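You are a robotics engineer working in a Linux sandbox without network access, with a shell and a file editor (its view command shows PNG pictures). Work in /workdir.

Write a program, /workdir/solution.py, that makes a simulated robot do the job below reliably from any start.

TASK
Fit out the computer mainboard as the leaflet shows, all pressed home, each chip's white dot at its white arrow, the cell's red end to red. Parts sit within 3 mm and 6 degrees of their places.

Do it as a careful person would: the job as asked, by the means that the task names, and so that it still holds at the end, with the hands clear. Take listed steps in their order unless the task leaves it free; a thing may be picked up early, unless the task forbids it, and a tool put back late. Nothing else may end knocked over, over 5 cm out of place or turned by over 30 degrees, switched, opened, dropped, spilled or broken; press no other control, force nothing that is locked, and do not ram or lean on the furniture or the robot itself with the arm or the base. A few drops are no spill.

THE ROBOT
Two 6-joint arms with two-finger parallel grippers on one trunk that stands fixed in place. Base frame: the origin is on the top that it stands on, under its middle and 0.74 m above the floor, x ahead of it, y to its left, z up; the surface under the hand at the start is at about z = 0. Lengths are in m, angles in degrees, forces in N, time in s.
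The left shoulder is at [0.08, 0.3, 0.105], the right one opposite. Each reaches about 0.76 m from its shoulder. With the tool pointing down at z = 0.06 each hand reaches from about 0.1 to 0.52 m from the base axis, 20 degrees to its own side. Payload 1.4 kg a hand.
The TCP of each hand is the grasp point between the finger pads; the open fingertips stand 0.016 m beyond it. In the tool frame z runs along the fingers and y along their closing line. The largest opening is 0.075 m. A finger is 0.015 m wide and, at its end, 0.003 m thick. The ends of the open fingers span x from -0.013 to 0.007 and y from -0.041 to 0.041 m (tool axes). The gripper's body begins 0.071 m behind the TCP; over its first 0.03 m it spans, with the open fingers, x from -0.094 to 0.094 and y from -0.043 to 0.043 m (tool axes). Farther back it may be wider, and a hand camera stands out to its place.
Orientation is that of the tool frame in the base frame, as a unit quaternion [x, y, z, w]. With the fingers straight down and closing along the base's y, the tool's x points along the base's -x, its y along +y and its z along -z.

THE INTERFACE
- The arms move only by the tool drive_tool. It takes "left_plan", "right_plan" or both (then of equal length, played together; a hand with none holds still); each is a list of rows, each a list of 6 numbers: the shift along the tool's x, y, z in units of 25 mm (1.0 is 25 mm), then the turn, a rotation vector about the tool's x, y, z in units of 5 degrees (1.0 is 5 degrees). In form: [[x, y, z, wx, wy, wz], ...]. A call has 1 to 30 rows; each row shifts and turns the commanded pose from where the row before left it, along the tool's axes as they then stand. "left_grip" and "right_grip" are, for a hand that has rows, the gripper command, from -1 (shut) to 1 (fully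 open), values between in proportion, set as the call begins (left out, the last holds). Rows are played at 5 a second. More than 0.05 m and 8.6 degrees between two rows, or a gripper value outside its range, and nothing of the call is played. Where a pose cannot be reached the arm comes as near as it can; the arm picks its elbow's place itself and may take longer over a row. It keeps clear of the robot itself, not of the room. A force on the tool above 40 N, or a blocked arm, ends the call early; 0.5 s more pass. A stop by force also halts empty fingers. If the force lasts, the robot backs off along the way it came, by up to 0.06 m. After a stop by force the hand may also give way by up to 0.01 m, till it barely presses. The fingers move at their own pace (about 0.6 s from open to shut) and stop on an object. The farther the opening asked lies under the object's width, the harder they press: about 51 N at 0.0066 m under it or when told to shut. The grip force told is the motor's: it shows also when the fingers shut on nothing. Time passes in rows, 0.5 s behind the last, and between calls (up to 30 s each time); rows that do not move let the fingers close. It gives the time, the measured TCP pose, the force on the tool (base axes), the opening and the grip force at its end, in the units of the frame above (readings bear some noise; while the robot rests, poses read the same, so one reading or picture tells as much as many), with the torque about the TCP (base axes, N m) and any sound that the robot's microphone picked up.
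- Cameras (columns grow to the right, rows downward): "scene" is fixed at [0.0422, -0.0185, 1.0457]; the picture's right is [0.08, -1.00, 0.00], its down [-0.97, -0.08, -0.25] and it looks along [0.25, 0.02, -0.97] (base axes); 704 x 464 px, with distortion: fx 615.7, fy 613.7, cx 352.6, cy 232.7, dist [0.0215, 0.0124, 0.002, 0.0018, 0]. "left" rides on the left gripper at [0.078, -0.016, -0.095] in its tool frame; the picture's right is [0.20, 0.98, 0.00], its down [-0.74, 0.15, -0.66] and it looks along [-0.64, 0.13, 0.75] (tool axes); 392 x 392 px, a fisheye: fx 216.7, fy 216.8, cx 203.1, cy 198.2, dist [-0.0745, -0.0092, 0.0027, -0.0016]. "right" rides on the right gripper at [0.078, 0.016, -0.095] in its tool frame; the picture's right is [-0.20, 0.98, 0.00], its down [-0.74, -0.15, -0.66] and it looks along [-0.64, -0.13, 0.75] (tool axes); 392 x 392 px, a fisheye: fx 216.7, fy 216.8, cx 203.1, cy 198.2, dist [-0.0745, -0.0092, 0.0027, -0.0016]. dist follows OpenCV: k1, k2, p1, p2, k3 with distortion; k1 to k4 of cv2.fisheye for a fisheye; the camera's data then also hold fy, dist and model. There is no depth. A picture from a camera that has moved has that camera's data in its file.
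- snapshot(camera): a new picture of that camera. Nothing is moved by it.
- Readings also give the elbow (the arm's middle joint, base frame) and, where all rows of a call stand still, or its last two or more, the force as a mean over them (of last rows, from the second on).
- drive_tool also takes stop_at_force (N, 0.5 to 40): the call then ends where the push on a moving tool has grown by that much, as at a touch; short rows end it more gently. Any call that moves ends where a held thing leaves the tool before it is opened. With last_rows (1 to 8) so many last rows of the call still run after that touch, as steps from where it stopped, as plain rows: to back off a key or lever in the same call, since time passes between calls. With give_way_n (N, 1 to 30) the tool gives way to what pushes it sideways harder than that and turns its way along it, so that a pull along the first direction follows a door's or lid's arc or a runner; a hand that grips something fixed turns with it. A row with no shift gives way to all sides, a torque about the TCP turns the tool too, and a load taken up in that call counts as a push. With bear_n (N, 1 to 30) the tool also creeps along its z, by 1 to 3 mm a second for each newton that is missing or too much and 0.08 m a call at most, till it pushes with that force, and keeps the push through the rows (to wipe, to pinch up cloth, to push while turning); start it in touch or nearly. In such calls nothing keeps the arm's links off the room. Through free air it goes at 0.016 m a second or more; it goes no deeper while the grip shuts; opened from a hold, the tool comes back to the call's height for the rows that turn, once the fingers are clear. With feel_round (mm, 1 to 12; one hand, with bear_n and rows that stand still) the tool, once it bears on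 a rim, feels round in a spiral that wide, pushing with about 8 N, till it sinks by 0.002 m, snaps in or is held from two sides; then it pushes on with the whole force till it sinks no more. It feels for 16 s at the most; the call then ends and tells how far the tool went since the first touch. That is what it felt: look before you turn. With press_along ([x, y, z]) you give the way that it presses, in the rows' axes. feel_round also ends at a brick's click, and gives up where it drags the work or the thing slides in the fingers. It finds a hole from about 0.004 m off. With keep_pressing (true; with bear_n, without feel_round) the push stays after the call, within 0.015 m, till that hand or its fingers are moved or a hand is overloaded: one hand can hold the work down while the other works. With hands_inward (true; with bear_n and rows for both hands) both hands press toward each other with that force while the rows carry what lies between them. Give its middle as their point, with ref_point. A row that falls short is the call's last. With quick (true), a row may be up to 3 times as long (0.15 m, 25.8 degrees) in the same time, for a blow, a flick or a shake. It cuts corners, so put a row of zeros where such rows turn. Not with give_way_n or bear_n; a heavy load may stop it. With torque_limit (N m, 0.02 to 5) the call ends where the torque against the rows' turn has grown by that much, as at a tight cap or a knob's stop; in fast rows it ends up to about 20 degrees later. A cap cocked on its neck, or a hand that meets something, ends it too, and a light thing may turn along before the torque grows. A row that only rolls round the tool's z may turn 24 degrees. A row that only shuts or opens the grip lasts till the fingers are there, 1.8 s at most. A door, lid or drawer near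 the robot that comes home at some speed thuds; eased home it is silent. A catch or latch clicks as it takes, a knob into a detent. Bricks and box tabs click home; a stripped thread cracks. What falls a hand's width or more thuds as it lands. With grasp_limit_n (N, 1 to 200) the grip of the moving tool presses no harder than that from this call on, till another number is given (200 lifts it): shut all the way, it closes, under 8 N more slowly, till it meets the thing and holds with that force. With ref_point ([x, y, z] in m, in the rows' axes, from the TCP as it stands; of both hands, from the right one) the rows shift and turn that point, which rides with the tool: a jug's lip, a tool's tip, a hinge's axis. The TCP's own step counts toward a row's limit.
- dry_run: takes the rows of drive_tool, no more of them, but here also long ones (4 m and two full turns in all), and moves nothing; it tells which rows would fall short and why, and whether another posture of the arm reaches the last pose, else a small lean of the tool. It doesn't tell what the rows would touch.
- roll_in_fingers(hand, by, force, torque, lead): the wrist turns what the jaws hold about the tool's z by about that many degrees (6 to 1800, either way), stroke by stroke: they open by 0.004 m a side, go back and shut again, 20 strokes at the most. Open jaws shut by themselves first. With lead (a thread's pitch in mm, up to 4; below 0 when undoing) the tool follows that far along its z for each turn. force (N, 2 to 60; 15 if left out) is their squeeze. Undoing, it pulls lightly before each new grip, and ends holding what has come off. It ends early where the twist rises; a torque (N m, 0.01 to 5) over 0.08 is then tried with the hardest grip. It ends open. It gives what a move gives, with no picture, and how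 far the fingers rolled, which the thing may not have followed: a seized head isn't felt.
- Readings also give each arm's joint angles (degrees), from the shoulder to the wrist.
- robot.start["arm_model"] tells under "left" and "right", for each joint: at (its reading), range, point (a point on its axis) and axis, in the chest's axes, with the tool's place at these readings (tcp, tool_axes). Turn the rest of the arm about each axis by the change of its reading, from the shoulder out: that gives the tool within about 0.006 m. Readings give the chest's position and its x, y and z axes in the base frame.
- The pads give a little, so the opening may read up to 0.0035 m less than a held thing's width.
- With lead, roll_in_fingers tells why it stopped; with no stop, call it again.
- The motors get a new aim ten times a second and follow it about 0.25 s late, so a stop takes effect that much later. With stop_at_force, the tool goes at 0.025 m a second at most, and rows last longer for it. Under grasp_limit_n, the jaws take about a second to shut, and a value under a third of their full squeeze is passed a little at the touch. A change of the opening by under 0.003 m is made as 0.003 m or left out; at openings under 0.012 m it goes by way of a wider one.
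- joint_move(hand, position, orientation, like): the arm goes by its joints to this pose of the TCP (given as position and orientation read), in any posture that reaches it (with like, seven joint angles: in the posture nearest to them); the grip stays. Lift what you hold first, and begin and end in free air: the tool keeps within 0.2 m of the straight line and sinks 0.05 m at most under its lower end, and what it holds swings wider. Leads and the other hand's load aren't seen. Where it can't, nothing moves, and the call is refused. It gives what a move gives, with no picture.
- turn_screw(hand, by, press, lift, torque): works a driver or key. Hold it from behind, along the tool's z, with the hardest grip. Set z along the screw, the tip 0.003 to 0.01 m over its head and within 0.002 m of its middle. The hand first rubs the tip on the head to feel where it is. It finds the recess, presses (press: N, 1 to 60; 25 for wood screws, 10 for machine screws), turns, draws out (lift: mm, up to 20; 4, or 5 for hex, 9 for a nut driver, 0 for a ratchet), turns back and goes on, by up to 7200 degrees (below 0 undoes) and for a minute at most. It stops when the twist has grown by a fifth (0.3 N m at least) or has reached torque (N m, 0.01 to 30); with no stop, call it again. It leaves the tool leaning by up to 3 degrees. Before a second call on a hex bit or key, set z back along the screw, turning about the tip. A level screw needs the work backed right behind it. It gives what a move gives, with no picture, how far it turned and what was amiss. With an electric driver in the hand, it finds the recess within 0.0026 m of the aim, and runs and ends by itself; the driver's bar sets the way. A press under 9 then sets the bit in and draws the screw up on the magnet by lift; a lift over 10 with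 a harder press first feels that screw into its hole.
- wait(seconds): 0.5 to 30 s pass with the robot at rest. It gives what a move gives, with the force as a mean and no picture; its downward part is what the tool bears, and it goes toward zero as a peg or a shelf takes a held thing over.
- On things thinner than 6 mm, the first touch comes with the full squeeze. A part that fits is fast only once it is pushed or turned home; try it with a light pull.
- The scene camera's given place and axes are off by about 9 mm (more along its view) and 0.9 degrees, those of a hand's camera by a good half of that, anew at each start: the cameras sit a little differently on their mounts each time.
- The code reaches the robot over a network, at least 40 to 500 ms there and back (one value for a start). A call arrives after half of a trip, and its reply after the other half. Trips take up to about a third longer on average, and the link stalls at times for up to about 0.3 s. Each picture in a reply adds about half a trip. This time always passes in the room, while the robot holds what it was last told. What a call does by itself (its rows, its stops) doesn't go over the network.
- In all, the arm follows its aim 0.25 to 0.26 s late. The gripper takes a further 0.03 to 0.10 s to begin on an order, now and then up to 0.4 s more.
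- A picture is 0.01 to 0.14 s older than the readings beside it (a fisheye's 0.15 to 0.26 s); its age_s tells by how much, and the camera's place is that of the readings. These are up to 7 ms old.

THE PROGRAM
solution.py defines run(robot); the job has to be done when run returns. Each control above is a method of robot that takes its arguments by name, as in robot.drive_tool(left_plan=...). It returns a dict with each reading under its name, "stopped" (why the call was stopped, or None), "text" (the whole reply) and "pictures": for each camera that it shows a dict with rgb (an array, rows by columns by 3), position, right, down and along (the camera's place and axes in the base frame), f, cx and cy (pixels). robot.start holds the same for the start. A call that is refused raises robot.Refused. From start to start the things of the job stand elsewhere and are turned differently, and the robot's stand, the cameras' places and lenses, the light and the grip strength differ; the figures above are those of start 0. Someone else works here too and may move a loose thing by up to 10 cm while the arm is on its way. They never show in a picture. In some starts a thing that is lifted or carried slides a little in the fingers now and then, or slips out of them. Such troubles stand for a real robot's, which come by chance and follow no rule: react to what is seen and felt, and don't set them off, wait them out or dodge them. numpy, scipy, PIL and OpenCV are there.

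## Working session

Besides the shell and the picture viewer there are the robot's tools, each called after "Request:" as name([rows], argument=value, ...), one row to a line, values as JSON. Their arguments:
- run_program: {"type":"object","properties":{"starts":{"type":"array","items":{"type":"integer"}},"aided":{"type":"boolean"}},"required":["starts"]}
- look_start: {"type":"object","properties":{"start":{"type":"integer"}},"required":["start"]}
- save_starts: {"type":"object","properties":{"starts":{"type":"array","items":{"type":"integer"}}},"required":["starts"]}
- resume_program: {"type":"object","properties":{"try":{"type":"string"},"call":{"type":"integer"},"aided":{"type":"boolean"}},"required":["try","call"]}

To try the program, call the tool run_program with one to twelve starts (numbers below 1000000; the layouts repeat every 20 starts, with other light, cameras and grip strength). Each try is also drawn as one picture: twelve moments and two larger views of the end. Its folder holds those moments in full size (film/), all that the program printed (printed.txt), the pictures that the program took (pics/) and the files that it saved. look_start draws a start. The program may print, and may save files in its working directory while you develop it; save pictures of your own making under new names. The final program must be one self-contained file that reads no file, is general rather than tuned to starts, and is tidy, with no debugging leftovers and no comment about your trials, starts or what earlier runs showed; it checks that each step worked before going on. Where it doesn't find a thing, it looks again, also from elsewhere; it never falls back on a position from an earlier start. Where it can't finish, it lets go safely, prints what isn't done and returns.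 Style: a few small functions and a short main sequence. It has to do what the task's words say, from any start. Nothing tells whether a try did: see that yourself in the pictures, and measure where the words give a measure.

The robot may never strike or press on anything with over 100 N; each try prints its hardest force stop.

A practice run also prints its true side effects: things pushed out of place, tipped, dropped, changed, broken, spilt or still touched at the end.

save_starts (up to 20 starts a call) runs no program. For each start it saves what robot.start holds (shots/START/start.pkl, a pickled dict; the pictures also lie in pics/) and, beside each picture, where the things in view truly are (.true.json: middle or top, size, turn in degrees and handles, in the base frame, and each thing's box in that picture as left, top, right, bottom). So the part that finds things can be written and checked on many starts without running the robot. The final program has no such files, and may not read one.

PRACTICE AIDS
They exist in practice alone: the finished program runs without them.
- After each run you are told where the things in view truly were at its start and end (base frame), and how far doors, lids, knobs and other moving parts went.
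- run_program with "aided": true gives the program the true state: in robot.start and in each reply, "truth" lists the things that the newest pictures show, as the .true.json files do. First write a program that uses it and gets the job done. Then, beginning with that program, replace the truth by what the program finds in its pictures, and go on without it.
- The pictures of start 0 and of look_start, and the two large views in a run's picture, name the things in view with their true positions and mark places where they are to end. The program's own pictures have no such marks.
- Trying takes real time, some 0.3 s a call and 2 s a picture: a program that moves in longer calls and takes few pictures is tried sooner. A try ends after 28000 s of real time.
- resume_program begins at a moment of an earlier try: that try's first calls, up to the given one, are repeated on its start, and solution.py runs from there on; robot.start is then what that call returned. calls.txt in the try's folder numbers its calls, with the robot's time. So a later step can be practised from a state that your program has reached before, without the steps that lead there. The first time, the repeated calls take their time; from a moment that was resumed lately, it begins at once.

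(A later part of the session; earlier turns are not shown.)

```bash
cd /workdir && wc -l src/* && cat mk.sh && cat src/f_job*
```

```text
  176 src/a_geom.py
  139 src/b_model.py
  172 src/c_region.py
  182 src/c_vision.py
  294 src/d_arm.py
  193 src/e_plan.py
  424 src/f_job.py
 1580 total
cd /workdir; cat src/a_geom.py src/b_model.py src/c_vision.py src/c_region.py src/d_arm.py src/e_plan.py src/f_job.py "$@" > solution.py
# ---------------------------------------------------------------- looking around

def park(arm):
    if abs(arm.aim - arm.parked).max() > 0.5:
        arm.travel(arm.parked)


def bring(arm, joints, opening=None):
    """Move an arm a long way, after the other one has made room."""
    for other in arm.scene.arms:
        if other is not arm:
            park(other)
    arm.travel(joints, opening)


def go_to_see(arms, target, height, yaw=0):
    """Hold a hand that high over the target, turned by about that yaw from its reach; gives the arm, or None."""
    ways = [(arm, target[:2] - arm.foot) for arm in arms]
    for lean, turn, (arm, way) in product((0, -12, 12, -24, -36), (0, 25, -25, 50, -50), sorted(ways, key=lambda w: norm(w[1]))):
        T = upright(*target, np.degrees(np.arctan2(way[1], way[0])) + yaw + turn, lean) @ pose(-12, 0, -height)
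        joints = arm.joints_for(T, 3)
        if joints is not None and hand_room(arm, T[None], 75, arm.surroundings(), most=16.0)[0] > 9 and arm.folds_clear(joints):
            bring(arm, joints, 75)
            return arm
    return None


def views_of(arms, sights):
    """Pictures of the sights, each given as x, y, z, the hand's height above that and its yaw."""
    arms_there = (go_to_see(arms, np.array(sight[:3], float), *sight[3:]) for sight in sights)
    return [arm.look() for arm in arms_there if arm]


def close_views(scene, point):
    return views_of(scene.arms, [(*point, 68, yaw) for yaw in (-60, 0, 60)])


def quality_of(part, Ts, views, scene):
    """How well the colours in the views bear out each of these poses of a part, from -1 to 1."""
    return part.looks.quality(np.array(Ts), views, [evidence(view, part.looks.colours, scene.known(part)) for view in views])


def shows_there(quality, fit):
    """Whether a part shows by its colours or, if these are faint, by its edges."""
    return quality > -0.3 or quality > -0.7 and fit > 0.4


def find_fingers(arm):
    """Take pictures of the open fingers over changing ground till their outline stands out; tells whether it did."""
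    views = [arm.snap()]
    for x, y in ((0, 250), (-50, 270), (40, 265), (-60, 200), (50, 200), (0, 330), (0, 150)):
        if go_to_see([arm], np.array([x, arm.sign * y, MAT_TOP]), 105):
            views.append(arm.snap())
            if len(views) > 3 and arm.fit_fingers(views, 1.1 - 0.1 * len(views)):
                return True
    return False


def sees_board(arm):
    """Let an arm learn its errors over the board; tells whether the board is where it was thought to be."""
    views = views_of([arm], [(0, arm.sign * 95, BOARD_TOP, 85, 0), (-15, arm.sign * 75, BOARD_TOP, 62, -60 * arm.sign)])
    return any(view.fit > 0.45 for view in views)


def find_board(scene):
    """Find the mat from where the arms stand. If it isn't square to the robot, look again from higher up."""
    for lift, swing, turn in ((0, 0, 0), (10, 0, 40), (10, 20, 40)):
        for arm in scene.arms:
            park(arm)
        for arm in scene.arms:
            arm.forget()
            arm.drive(arm.parked + [arm.sign * swing, -lift, 0, 0, 0, 0], opening=75)
        kit, quality = find_kit([arm.snap() for arm in scene.arms], (360, 0), 200, turn)
        for arm in scene.arms:
            arm.stand = inv(kit)
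        if quality > 0.15 and all(find_fingers(arm) and sees_board(arm) for arm in scene.arms):
            return
    raise Trouble('the board is not recognised')


def find_leaflet(scene, views):
    """Narrow down where the leaflet stands behind the mat."""
    leaflet, pivot = Thing(leaflet_shape(), pose()), pose(160)
    off, _, fit, _ = align(views, [leaflet], scene.fixed[:-1] + [leaflet], pivot, spread_of(4, 30, 0.1, 0.1, 0.5, 0.5), True)
    scene.fixed[-1] = Thing(stand_shape(8 if fit > 0.42 else 30), pose(*off[:2]))


def heed_dot(chip, views):
    """Turn a chip's pose round if the pictures show its dot at the other end."""
    chip.views = chip.views + views
    if chip.kind == 'chip' and dot_lead(chip, chip.views) < -2:
        chip.lay(chip.T @ HALF_TURN, chip.spread)


def sort_out(scene, kind, views):
    """Tell which of the parts of a kind lies on which rest, and which way round."""
    parts, rests = [part for part in scene.parts if part.kind == kind], np.array(RESTS[kind])
    for part in parts:
        part.T = None
    fits = np.array([quality_of(part, [*rests, *rests @ HALF_TURN], views, scene).reshape(2, -1) for part in parts])
    for i, j in zip(*linear_sum_assignment(fits.max(1), maximize=True)):
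        if fits[i, :, j].max() > -0.35:
            turned = kind != 'chip' and fits[i, 1, j] > fits[i, 0, j] + 0.05
            parts[i].lay(rests[j] @ HALF_TURN if turned else rests[j], ON_REST)
            heed_dot(parts[i], views)


def survey(scene):
    """Find the board, what lies on the rests beside it, and roughly where the other parts lie."""
    for kind, rests in RESTS.items():
        for part, rest in zip([part for part in scene.parts if part.kind == kind], rests):
            part.lay(rest, ON_REST)
    find_board(scene)
    right = views_of(scene.arms[1:], [(x, y, MAT_TOP, 95, yaw) for x, y, yaw in (
        (-150, -130, 0), (-130, -250, 0), (-70, -360, 0), (10, -260, 0), (60, -370, 0), (125, -280, 0))])
    left = views_of(scene.arms[:1], [(x, y, 28, 75, 0) for x, y in ((55, 270), (-25, 300), (-85, 270))])
    find_leaflet(scene, right + left)
    for kind in RESTS:
        sort_out(scene, kind, left if kind == 'chip' else right)
    for part in scene.parts:
        if part.kind not in RESTS:
            T, quality = lying(part, right, scene.known(), np.array([0, -270]), 220)
            if quality > 0.15:
                part.lay(T)


def measured(scene, part, T, views):
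    """A guess at a part's pose, fitted to the edges in the views: how well colours and edges fit, and the pose."""
    part.lay(T)
    off, _, fit, count = align(views, [part], scene.known(), part.pivot, LOOSE)
    T = about(part.pivot, off) @ part.T
    resting = grounded(part, T, skyline(scene.known(part)))
    rests = part.kind == 'chip' and abs(resting - T).max() < 2
    return quality_of(part, [T], views, scene)[0], fit * min(count / 60, 1), resting if rests else T


def likeliest(scene, part, guesses, views):
    """The best of the guesses as measured; in doubt, the upright one."""
    def worth(quality, fit, T):
        return quality + 2 * fit + 0.08 * T[2, 2]

    return max((measured(scene, part, guess, views) for guess in guesses), key=lambda found: worth(*found))


def inspect(scene, part, T):
    """Look closely from three sides at what may be the part; tells whether it is."""
    before, middle = part.last, carry(T, part.middle[None])[0]
    part.lay(T)
    views = close_views(scene, middle)
    found = lying(part, views, scene.known(part), middle, 30)[0]
    guesses = [T, found, *rolled_flat(part, found, views, scene.known(part))]
    guesses += [place for place in RESTS.get(part.kind, []) + part.homes if norm(place[:2, 3] - middle[:2]) < 25]
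    best = likeliest(scene, part, guesses, views)[2]
    quality, fit, T = likeliest(scene, part, [best @ pose(y=y) for y in (0, -4.5, 4.5)], views)
    expected = before is not None and norm(T[:3, 3] - before[:3, 3]) < 25
    if fit < (0.1 if expected else 0.3) or quality + fit < (0.3 if fit > (0.5 if expected else 0.6) else 0.5):
        part.T, part.last = None, before
        return False
    flipped = part.kind == 'chip' and before is not None and T[:3, 1] @ before[:3, 1] < 0
    part.lay(T @ HALF_TURN if flipped else T, ON_REST)
    part.views = []
    heed_dot(part, views)
    return True


def sightings(scene, part):
    """Find a part time after time: first where it was last seen, then farther and farther from there."""
    if part.T is not None and part.spread is not None:
        yield part.T
    if part.last is not None and inspect(scene, part, part.last):
        yield part.T
    near = [] if part.last is None else [part.last[:2, 3]]
    places = np.array(list(product((-160, -30, 100), range(-375, 400, 125))), float)
    decoys = []
    for place in near + sorted(places, key=lambda place: norm(place - (near[0] if near else (0, -300)))):
        views = views_of(scene.arms, [(*place, MAT_TOP, 105, 0)])
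        for _ in range(2 * len(views)):
            T, quality = lying(part, views, scene.known() + decoys, place, 105)
            if quality < 0.25:
                break
            if inspect(scene, part, T):
                yield part.T
            decoys.append(Thing([Solid(part.corners, VAGUE, 0)], T))


# ---------------------------------------------------------------- handling

# How far a part may be from where it is thought to be: pushed aside; and firm, off centre or slid in the fingers.
NUDGED, FIRM = spread_of(6, 6, 0.5, 1, 1, 8), spread_of(0.7, 0.4, 0.6, 0.4, 1.2, 0.5)
OFF_CENTRE, SLID = spread_of(2, 0.4, 0.6, 0.4, 0.3, 0.5), spread_of(3, 0.4, 2, 0.4, 8, 0.5)
# where to try for a socket: along the finger pads, and across them
NUDGES = (0, 0), (0, 0), (1.2, 0), (-1.2, 0), (0, 0.9), (0, -0.9), (2.5, 0), (-2.5, 0), (0, 1.7), (0, -1.7)


def hover(arm, H, opening=None):
    """Bring the tool to a safe height over the pose H."""
    height = next((height for height in (HOVER, 27) if arm.joints_for(approach(H, height), 1.5) is not None), 20)
    bring(arm, arm.goal(approach(H, height)), opening)


def recheck(arm, part, planned):
    """Look at a part that is about to be gripped, and correct its pose."""
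    view = arm.look()
    T, fit = refit(view, part, arm.scene.known(part), part.pivot, part.spread, (NUDGED, 0.55, 1.25))
    if not shows_there(quality_of(part, [T], [view], arm.scene)[0], fit):
        part.T = None
        raise Trouble('it no longer lies where it was seen')
    part.lay(T, part.spread)
    heed_dot(part, [view])
    if part.away(planned) > 5:
        part.spread = None
        raise Trouble('it lies otherwise than it seemed')


def pinch(arm, part, grip):
    """Shut the fingers on a part; do it again if the hand has crept up too far for a firm hold."""
    H = part.T @ grip.T
    arm.settle(approach(H, 6), (1.2, 1.2, 2, 2, 2, 2), 3)
    for tries_left in (2, 1, 0):
        arm.settle(H, (0.9, 0.9, 0.5, 2, 2, 1.5), 12)
        arm.drive(opening=0, rest=4)
        if not tries_left or (arm.T - H)[2, 3] < 0.13 * np.ptp(part.corners[:, 2]):
            break
        arm.drive(opening=grip.width + GAPE, rest=3)
    arm.part, arm.width, part.T = part, grip.width, None
    arm.held = poses(step(arm.T, H) * [1, 0, 1, 0, 1, 0]) @ inv(grip.T)


def pick(arm, part, grip):
    """Grip a part and lift it; tells whether the fingers have met it."""
    planned = part.T
    hover(arm, part.T @ grip.T, max(45, grip.width + GAPE))
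    recheck(arm, part, planned)
    arm.go(approach(part.T @ grip.T, 16), opening=grip.width + GAPE)
    recheck(arm, part, planned)
    pinch(arm, part, grip)
    if not arm.holds:
        release(arm)
        return False
    arm.rise(HOVER)
    return True


def release(arm):
    part, arm.part = arm.part, None
    part.lay(arm.T @ arm.held)
    arm.drive(opening=max(arm.width, arm.opening) + GAPE - 1, rest=3)
    arm.rise(30)


def look_at_load(arm, doubting=False):
    """Learn where the hand is, and how the part sits in its fingers; in doubt, a slide is more readily believed."""
    view = copy(arm.look())
    *view.hand, load = view.hand
    slid = (SLID, 0.45, 1.25) if doubting else (SLID, 0.72, 1.45)
    T, fit = refit(view, load, arm.scene.known(), arm.T @ pose(z=TIP - 4), FIRM, (OFF_CENTRE, 0.55, 1.25), slid)
    if fit > 0.3:
        arm.held = inv(arm.T) @ T


def offset(arm, home):
    return (arm.T @ arm.held - home)[:3, 3]


def set_on(arm, home, height, slack=1.0):
    """Lower the load from that height toward its home; tells whether it has kept straight over it."""
    for _ in range(4):
        arm.settle(pose(z=height) @ home @ inv(arm.held), slack * np.array([0.45, 0.6, 1.2, 1, 1, 0.6]), 12)
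        arm.drive(arm.goal(pose(z=1) @ home @ inv(arm.held)) + arm.aim - arm.joints, pace=3, rest=1)
        if arm.snapped or (abs(offset(arm, home)[:2]) < slack * np.array([0.9, 1.3])).all():
            return True
    return False


def press(arm, part, home):
    """Press straight down, harder and harder while the part sinks and till it snaps in; tells whether it has entered."""
    start, point = arm.aim, carry(arm.held, np.array([part.faces[0].middle]))[0]
    with suppress(Stopped):
        for force in (9, 18, 26, 32):
            arm.drive(start + arm.push(arm.joints, point, force), pace=4)
            if arm.snapped and not arm.part or force > 10 and (arm.snapped or offset(arm, home)[2] > 1.8):
                break
    arm.drive(arm.joints, pace=10, rest=1)
    if arm.part and not arm.snapped:
        look_at_load(arm)
    return arm.snapped or abs(offset(arm, home)).max() < max(2.6, part.rise - 1.8)


def press_on_top(arm, part, home):
    """Press a part that has entered its socket the rest of the way, with the shut fingertips."""
    T, (x, y, _), corner = arm.T, part.faces[0].middle, 0 if part.kind == 'cell' else 6
    tip = carry(T, np.array([[np.clip(-150 * T[2, 0], -corner, corner), 0, TIP]]))[0]
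    arm.held = inv(pose(*carry(home, np.array([[x, y, part.high[:, 2].max()]]))[0] - tip) @ T) @ home
    arm.go(pose(z=12) @ home @ inv(arm.held), opening=0, rest=4)
    arm.look()
    if set_on(arm, home, 5, 1.6):
        press(arm, part, home)
    arm.rise(25)


def enter(arm, part, home):
    """Work the held part into its socket. A tall one that doesn't snap in is more likely askew than just stiff."""
    def over(height):
        return pose(z=height) @ home @ inv(arm.held)

    hover(arm, over(0))
    arm.snapped, gripped, (x, y) = False, arm.held, arm.T[:2, 1]
    patience = 6 if part.kind in ('memory', 'can', 'sink') else 0
    for tries, (along, across) in enumerate(NUDGES):
        arm.go(over(part.rise + 10))
        if tries % 4 == 0:
            arm.held = gripped
        look_at_load(arm, tries % 3 == 2)
        arm.settle(over(part.rise + 4), (1, 1, 1.5, 1.5, 1.5, 1), 3)
        look_at_load(arm)
        aim = pose(along * y + across * x, across * y - along * x) @ home
        if set_on(arm, aim, part.rise + 0.3) and press(arm, part, aim) and (arm.snapped or tries >= patience):
            return
    raise Trouble('it does not go into its socket')


def insert(arm, part, home):
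    enter(arm, part, home)
    part.fitted_by = arm, arm.T
    release(arm)
    for _ in range(2):
        if not arm.snapped:
            press_on_top(arm, part, home)
    part.lay(home)
    if not arm.snapped:
        raise Trouble('it does not snap in')
    if quality_of(part, [home], [arm.look()], arm.scene)[0] < -0.45:
        part.T = None
        raise Trouble('it is not in its place')
    part.done, part.spread = True, ON_REST


def put_down(arm, T):
    hover(arm, T @ inv(arm.held))
    look_at_load(arm)
    arm.go(pose(z=10) @ T @ inv(arm.held))
    arm.settle(pose(z=5) @ T @ inv(arm.held), (0.7, 0.7, 1.5, 2, 2, 1), 4)
    arm.settle(pose(z=0.8) @ T @ inv(arm.held), (1, 1, 0.8, 3, 3, 3), 4)
    release(arm)


def back_off(arm, origin):
    """After trouble: lift the hand, and lay down what it still holds; a chip on the bare mat, else where it was."""
    try:
        arm.rise(15)
        if arm.part:
            part, grip = arm.part, Grip(inv(arm.held), arm.width, 0)
            spots = free_spots(arm, part, pose())[:150] if part.kind == 'chip' else []
            put_down(arm, next((T for T in spots if reaches(arm, T, grip) and has_room(arm, part, T, grip)), origin))
    except Trouble:
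        if arm.part:
            release(arm)


def advance(scene, part):
    """Bring a part home, or a step nearer to it. Where no hand gets hold of what is seen, look on."""
    for arm, grip, target in filter(None, (plan(scene.arms, part) for _ in sightings(scene, part))):
        origin, going_home = part.T, any(target is home for home in part.homes)
        try:
            if pick(arm, part, grip):
                return insert(arm, part, target) if going_home else put_down(arm, target)
            part.setbacks += 1
        except Trouble:
            part.setbacks += 1
            back_off(arm, origin)
            raise
    raise DeadEnd('it is not to be seen where a hand can take it')


def check_over(scene):
    """Find what has popped out: a part that has visibly moved is to be fitted anew; if none has, all are pressed again."""
    covered = [part.needs for part in scene.parts if part.done]
    fitted = [part for part in scene.parts if part.done and part not in covered]
    for part in fitted:
        home = part.T
        quality, fit, T = measured(scene, part, home, close_views(scene, home[:3, 3]))
        part.done = shows_there(quality, fit) and part.away(T) < 2.5
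        part.lay(home, ON_REST if part.done else None)
    for part in fitted:
        if part.done and scene.shaken:
            arm, H = part.fitted_by
            hover(arm, H)
            arm.snapped = False
            press_on_top(arm, part, part.T)


def attempt(subject, action, *arguments):
    """Do the action; gives the trouble that it ran into, if any."""
    try:
        action(*arguments)
    except Trouble as trouble:
        print(f'{subject}: {trouble}')
        return trouble


def fit(scene, part):
    for _ in range(7 if part.needs is None or part.needs.done else 0):
        if part.done or isinstance(attempt(part.name, advance, scene, part), DeadEnd):
            return


def clear_hands(scene):
    for arm in scene.arms:
        attempt('parking', park, arm)


def run(robot):
    scene = Scene()
    scene.arms = [Arm(robot, side, scene) for side in ('left', 'right')]
    if not attempt('survey', survey, scene):
        for _ in range(3):
            for part in scene.parts:
                fit(scene, part)
            clear_hands(scene)
            if scene.shaken:
                attempt('check', check_over, scene)
    clear_hands(scene)
    missing = [part.name for part in scene.parts if not part.done] + ['a part that has popped out'] * scene.shaken
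    print('Not fitted: ' + ', '.join(missing) if missing else 'All parts are fitted.')
```

```bash
cd /workdir && cat src/d_arm*
```

```text
# ---------------------------------------------------------------- arms

FINGER_POINTS = np.vstack([FINGERS[1].corners, Thing(FINGERS[1].solids[:1]).skin(300)[0], FINGERS[1].skin(120)[0],
                           FINGERS[1].samples[abs(FINGERS[1].samples[:, 2] - 16) < 0.1, :3]])
BODY = Thing([box(96, 55, (-135, -69), HAND, 16), disc(-44, 0, (-270, -135), 60, HAND, 25)])
BODY_POINTS = np.vstack([BODY.corners, BODY.samples[:, :3], BODY.skin(300)[0]])


def wrist_end(arm, Ts):
    """For each tool pose, the outer corners of the wrist motor; it points away from the arm's foot."""
    wrist = carry(Ts, np.array([[-44, 0, -163]]))
    side = np.cross([0, 0, 1], wrist[:, 0] - [*arm.foot, 0])
    out = np.cross(Ts[:, :3, 2], side)
    axes = np.stack([out, side, np.cross(out, side)], 1)
    return wrist + np.array(list(product([81], (-28, 28), (-28, 28)))) @ (axes / norm(axes, axis=2, keepdims=True))


def hand_room(arm, Ts, opening, things, load=np.zeros((0, 3)), most=8.0):
    """For each tool pose, how far wrist, hand and load stay clear of the things, less a margin that grows up the hand."""
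    points = np.vstack([(FINGER_POINTS + [0, opening / 2, 0]) * [1, side, 1] for side in (-1, 1)] + [BODY_POINTS, load])
    margins = np.r_[np.clip(0.06 * (TIP - points[:, 2]), 0, 5), [5] * 4]
    gaps = gap(np.hstack([carry(Ts, points), wrist_end(arm, Ts)]).reshape(-1, 3), things, most).reshape(len(Ts), -1)
    return np.where(gaps < most, gaps - margins, most).min(1)


def upright(x, y, z, yaw, lean=0):
    """The tool pointing down, turned by yaw and leaning about its closing line."""
    return pose(x, y, z, rz=yaw) @ pose(ry=180 + lean)


def rows_through(path):
    return [(step(A, B) / [25, 25, 25, 5, 5, 5]).round(6).tolist() for A, B in zip(path, path[1:])]


def pose_from(place, turn):
    T = np.eye(4)
    T[:3, :3], T[:3, 3] = turn.as_matrix(), np.multiply(place, 1000)
    return T


class Arm:
    """An arm whose joint offsets, wrist error, stand and base-joint play are learnt from each picture."""

    JITTER = spread_of(0.5, 0.5, 0.5, 0.2, 0.2, 0.2)
    STAND_DOUBT = spread_of(*[0] * 12, 10, 10, 2, 0.4, 0.4, 2, 0)
    STIFFNESS = np.array([1.4, 1.4, 1.4, 0.175, 0.175, 0.175])  # N m per degree
    STRETCHED, FOLDED = 47, 118  # bends of the elbow: below, the arm is too sluggish; above, the hand may meet its foot

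    def __init__(self, robot, side, scene):
        self.robot, self.side, self.scene, self.sign = robot, side, scene, 1 if side == 'left' else -1
        model, chest = robot.start['arm_model'][side], robot.start['chest position']
        self.used = np.flatnonzero(np.any(model['axis'], axis=1))
        self.zero, self.limits, axes, points = (np.array(model[k], float)[self.used] for k in ('at', 'range', 'axis', 'point'))
        self.axes, self.points = axes / norm(axes, axis=1, keepdims=True), (points + chest) * 1000
        self.tool = pose_from(np.add(model['tcp'], chest), Rotation.from_matrix(np.transpose(model['tool_axes'])))
        self.joints, self.play, self.tint, self.trunk = self.zero, 0, np.zeros(3), Thing(trunk_shape(-self.sign))
        self.part, self.held, self.width, self.snapped = None, None, 0, False
        self.note(robot.start)
        self.aim = self.parked = self.joints
        picture = robot.start['pictures'][side]
        turn = Rotation.from_matrix(np.transpose([picture[k] for k in ('right', 'down', 'along')]))
        self.told_mount = inv(self.chain(self.joints)[0]) @ pose_from(picture['position'], turn)
        self.forget()

    def forget(self):
        """Drop all that was learnt from pictures."""
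        self.stand, self.errors, self.local, self.mount = pose(), np.r_[np.zeros(18), -0.12], pose(), self.told_mount
        self.doubt = spread_of(*[1.5] * 6, 2, 2, 2, 0.4, 0.4, 0.4, 0, 0, 2, 0, 0, 0, 0.04) + self.STAND_DOUBT

    def chain(self, joints):
        """The tool's pose as the motors tell it, and its Jacobian in the tool's axes."""
        links = poses(np.c_[np.zeros((6, 3)), self.axes * (joints - self.zero)[:, None]])
        links[:, :3, 3] = self.points - np.einsum('nij,nj->ni', links[:, :3, :3], self.points)
        for i in range(1, 6):
            links[i] = links[i - 1] @ links[i]
        T = links[5] @ self.tool
        axes = np.einsum('nij,nj->ni', links[:, :3, :3], self.axes)
        levers = T[:3, 3] - np.einsum('nij,nj->ni', links[:, :3, :3], self.points) - links[:, :3, 3]
        return T, np.c_[np.radians(np.cross(axes, levers)) @ T[:3, :3], axes @ T[:3, :3]].T

    def solve(self, T, joints):
        """Joint angles for a pose as the motors tell it, or None."""
        for _ in range(16):
            reached, jacobian = self.chain(joints)
            miss = step(reached, T)
            if abs(miss).max() < 0.005:
                return np.r_[joints[:5], (joints[5] + 180) % 360 - 180]
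            change = np.linalg.solve(jacobian.T @ jacobian + 1e-4 * np.eye(6), jacobian.T @ miss)
            joints = joints + change * min(1, 40 / abs(change).max())
        return None

    def slack(self, errors):
        return errors[:6] + np.r_[errors[18] * self.play, np.zeros(5)]

    def model(self, joints, errors):
        return poses(errors[12:18]) @ self.stand @ self.chain(joints + self.slack(errors))[0] @ poses(errors[6:12])

    @property
    def T(self):
        """Where the tool truly is."""
        return self.model(self.joints, self.errors) @ self.local

    @property
    def foot(self):
        return carry(self.stand, self.points)[0, :2]

    @property
    def holds(self):
        return max(self.width - 4, 1) < self.opening < self.width + 6

    def allows(self, joints, margin=0.0):
        return joints is not None and (abs(joints - self.limits.mean(1)) < np.ptp(self.limits, axis=1) / 2 - margin).all()

    def joints_for(self, T, margin=0.5):
        """The readings at which the tool truly has the pose T, or None where that is out of reach."""
        told = inv(poses(self.errors[12:18]) @ self.stand) @ T @ inv(poses(self.errors[6:12]) @ self.local)
        swing = np.degrees(np.arctan2(*(told[1::-1, 3] - self.points[0, 1::-1])))
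        roll = (swing - np.degrees(np.arctan2(-told[0, 1], told[1, 1])) + 180) % 360 - 180
        if abs(roll) > 150 or norm(told[:2, 3] - self.points[0, :2]) > 680:
            return None
        joints = self.solve(told, np.array([swing, 25, 78, 77, 90, roll]))
        if joints is not None:
            joints = joints - self.slack(self.errors)
        return joints if self.allows(joints, margin) else None

    def unfolded(self, joints):
        """A posture above the given one in which the hand is well clear of the arm's foot."""
        joints = joints + max(joints[2] - self.FOLDED, 0) * np.array([0, 0, -1, 1, 0, 0])
        return np.clip(joints, *(self.limits + [0.5, -0.5]).T)

    def folds_clear(self, joints):
        """Whether the hand keeps clear of the robot's body at these joint angles, with a little to spare."""
        return joints[2] < self.FOLDED or self.dry_run(*(joints + [0, 0, 2, 0, 0, 0]).round())

    @lru_cache(None)
    def dry_run(self, *joints):
        stops = [self.aim, self.unfolded(self.aim), self.unfolded(np.array(joints)), joints]
        path = np.vstack([np.linspace(a, b, n) for a, b, n in zip(stops, stops[1:], (5, 16, 9))])
        return 'body' not in self.robot.dry_run(**{self.side + '_plan': rows_through([self.chain(a)[0] for a in path])})['text']

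    def push(self, joints, point, force):
        """How far the command must lead the joints for a point of the tool to press straight down with the force."""
        T, jacobian = self.chain(joints + self.errors[:6])
        down = -force * T[2, :3]
        return (np.degrees(down) @ jacobian[:3] + np.cross(point, down) @ jacobian[3:]) / 1000 / self.STIFFNESS

    def surroundings(self, but=None):
        return self.scene.known(but) + [self.trunk.at(self.stand)]

    def note(self, reply):
        """Take in a reply's readings."""
        read = pose_from(reply[self.side + '_position'], Rotation.from_quat(reply[self.side + '_orientation']))
        told = np.array(reply[self.side + '_joint angles'])[self.used]
        joints = self.solve(read, told)
        joints = told if joints is None else joints
        self.play, self.joints = np.clip(self.play + (joints[0] - self.joints[0]) / 0.15, -1, 1), joints
        self.opening, self.text = reply[self.side + '_opening'] * 1000, reply['text']
        self.snapped = (self.snapped or 'snap' in self.text) and 'pop' not in self.text
        self.scene.seated += ('snap' in self.text) - ('pop' in self.text)

    def drive(self, *stops, opening=None, pace=35, rest=2):
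        """Move the command through these joint angles and let it rest; a stop on the way is trouble."""
        stops = [self.aim] + [np.clip(joints, self.limits[:, 0] + 0.3, self.limits[:, 1] - 0.3) for joints in stops]
        angles = [self.aim]
        for first, last in zip(stops, stops[1:]):
            whole = step(self.chain(first)[0], self.chain(last)[0])
            n = np.ceil(max(norm(whole[:3]) / pace, norm(whole[3:]) / 7.8, abs(last - first).max() / 12))
            angles += list(np.linspace(first, last, int(n) + 1)[1:])
        rows = rows_through([self.chain(joints)[0] for joints in angles]) + [[0] * 6] * rest
        grip = {} if opening is None else {self.side + '_grip': float(np.clip(opening / 37.5 - 1, -1, 1))}
        for i in range(0, len(rows), 30):
            try:
                reply = self.robot.drive_tool(**{self.side + '_plan': rows[i:i + 30]}, **grip)
            except self.robot.Refused as refusal:
                raise Trouble(f'a move was refused ({refusal})')
            self.note(reply)
            stopped = reply['stopped'] or 'out of reach' in self.text
            self.aim = angles[min(i + 30, len(angles) - 1)]
            if stopped or abs(self.aim - self.joints).max() > 6 + norm(reply[self.side + '_ft_force']) / 2:
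                self.aim = self.joints
            if self.part and not self.holds:
                self.part.last, self.part = self.T @ self.held, None
                raise Trouble('it slipped out of the fingers')
            if stopped:
                raise Stopped(f'the {self.side} arm was stopped ({reply["stopped"] or "out of reach"})')

    def goal(self, T):
        joints = self.joints_for(T)
        if joints is None:
            raise Trouble(f'out of the {self.side} arm\'s reach')
        return joints

    def go(self, T, **options):
        """A short move to the pose T."""
        self.drive(self.goal(T), **options)

    def rise(self, height, **options):
        """Go straight up, or where the arm can't do that, tip it back at the shoulder."""
        joints = self.joints_for(pose(z=height) @ self.T)
        self.drive(self.joints - [0, height / 6, 0, 0, 0, 0] if joints is None else joints, **options)

    def settle(self, T, within, tries):
        """Work the tool to the pose T against the joints' friction; `within` is given in the board's axes."""
        goal, lead = self.goal(T), self.aim - self.joints
        for _ in range(tries):
            miss = step(self.T, T).reshape(2, 3) @ self.T[:3, :3].T
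            if (abs(miss.ravel()) < within).all():
                return
            lead = np.clip(lead, -1.5, 1.5)
            self.drive(goal + lead)
            lead += 0.7 * (goal - self.joints)

    def travel(self, goal, opening=None):
        """A long move to these joint angles, by the lowest way that keeps clear of everything even as the shoulder sags."""
        start, end = self.unfolded(self.joints), self.unfolded(goal)
        (first, _), (last, _) = self.chain(start), self.chain(end)
        whole = step(first, last)
        n = int(max(norm(whole[:3]) / 32, norm(whole[3:]) / 7, abs(end - start)[5] / 7)) + 2
        bent, straight = np.linspace(start, end, n), []
        for joints, place in zip(bent, np.linspace(first[:3, 3], last[:3, 3], n)):
            T = self.chain(joints)[0]
            T[:3, 3] = place
            straight.append(self.solve(T, joints))
        ways = [np.array(straight), bent] if all(self.allows(j) and j[2] < self.FOLDED + 1 for j in straight) else [bent]
        load = carry(self.held, self.part.corners) if self.part else np.zeros((0, 3))
        width = self.opening if opening is None else opening
        best, least, sag = None, np.inf, [0, np.clip(1.3 + 0.15 * (start - end)[1], 1.3, 3.5), 0, 0, 0, 0]
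        for lift, way in product((0, 2, 4, 6, 9, 13, 20), ways):
            if lift < least:
                way = way - [0, lift, 0, 0, 0, 0]
                stops = [self.joints, *way + sag, goal]
                Ts = np.array([self.model(joints, self.errors) for a, b in zip(stops, stops[1:])
                               for joints in np.linspace(a, b, 3, endpoint=False)])
                cost = lift + 2 * np.maximum(7 - hand_room(self, Ts, width, self.surroundings(), load, 12.0), 0).sum()
                best, least = (way, cost) if cost < least else (best, least)
        try:
            self.drive(*best, goal, opening=opening, pace=42)
        except Stopped as stop:
            raise DeadEnd(stop)

    def put(self, view):
        """Give a view the hand's present pose."""
        T = self.T
        view.T, view.tint = T @ self.mount, self.tint
        view.hand = hand_at(T, self.opening) + [self.trunk.at(self.stand)] + ([self.part.at(T @ self.held)] if self.part else [])
        return view

    def snap(self):
        return self.put(View(self.robot.snapshot(camera=self.side)['pictures'][self.side]))

    def learn(self, view):
        """Learn from the known things in a view where the hand truly is; tells the share and number of edges that fit."""
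        self.local = pose()
        guess = self.T
        slopes = np.transpose([step(guess, self.model(self.joints, self.errors + 0.01 * e)) for e in np.eye(19)]) / 0.01
        spread = slopes @ self.doubt @ slopes.T + self.JITTER
        off, left, fit, count = align([self.put(view)], self.scene.landmarks(), self.scene.known(), guess, spread,
                                      np.trace(spread) > 6)
        if fit > 0.4:
            gain = self.doubt @ slopes.T @ inv(spread)
            self.errors = self.errors - gain @ off
            self.doubt = self.doubt - gain @ (spread - left) @ gain.T
            self.local = inv(self.T) @ guess @ inv(poses(off))
        return fit, count

    def look(self, view=None):
        """Take a picture and learn from it. Where it fits badly, see whether the mat lies elsewhere."""
        view, before = view or self.snap(), dict(vars(self))
        view.fit, count = self.learn(view)
        if view.fit < 0.5:
            first = dict(vars(self))
            vars(self).update(before)
            shift, _ = find_kit([self.put(view)], (0, 0), 100)
            self.stand, self.doubt = inv(shift) @ self.stand, self.doubt + self.STAND_DOUBT
            fit, more = self.learn(view)
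            if fit > 0.5 and more > 1.25 * count + 40:
                view.fit = fit
            else:
                vars(self).update(first)
        if view.fit > 0.4:
            self.tint = tint_of(self.put(view), self.scene.known())
        return self.put(view)

    def fit_fingers(self, views, needed):
        """Set the camera's place on the hand by where the open fingers show in the mean of the views, if they fit that well."""
        view, hand, pivot = copy(views[0]), hand_at(pose(), 75), pose(z=10)
        view.rgb, view.T, view.hand = np.mean([other.rgb ** 2.2 for other in views], 0) ** (1 / 2.2), self.mount, []
        pivot[:3, :3], blur = self.mount[:3, :3], Thing([box(900, 900, (200, 209), (130, 150, 160), 0)], pose())
        off, _, fit, _ = align([view], hand[:2], [blur] + hand, pivot, spread_of(4, 4, 8, 0.1, 0.1, 0.1), True)
        if fit > needed:
            self.mount = inv(about(pivot, off)) @ self.mount
        return fit > needed
```

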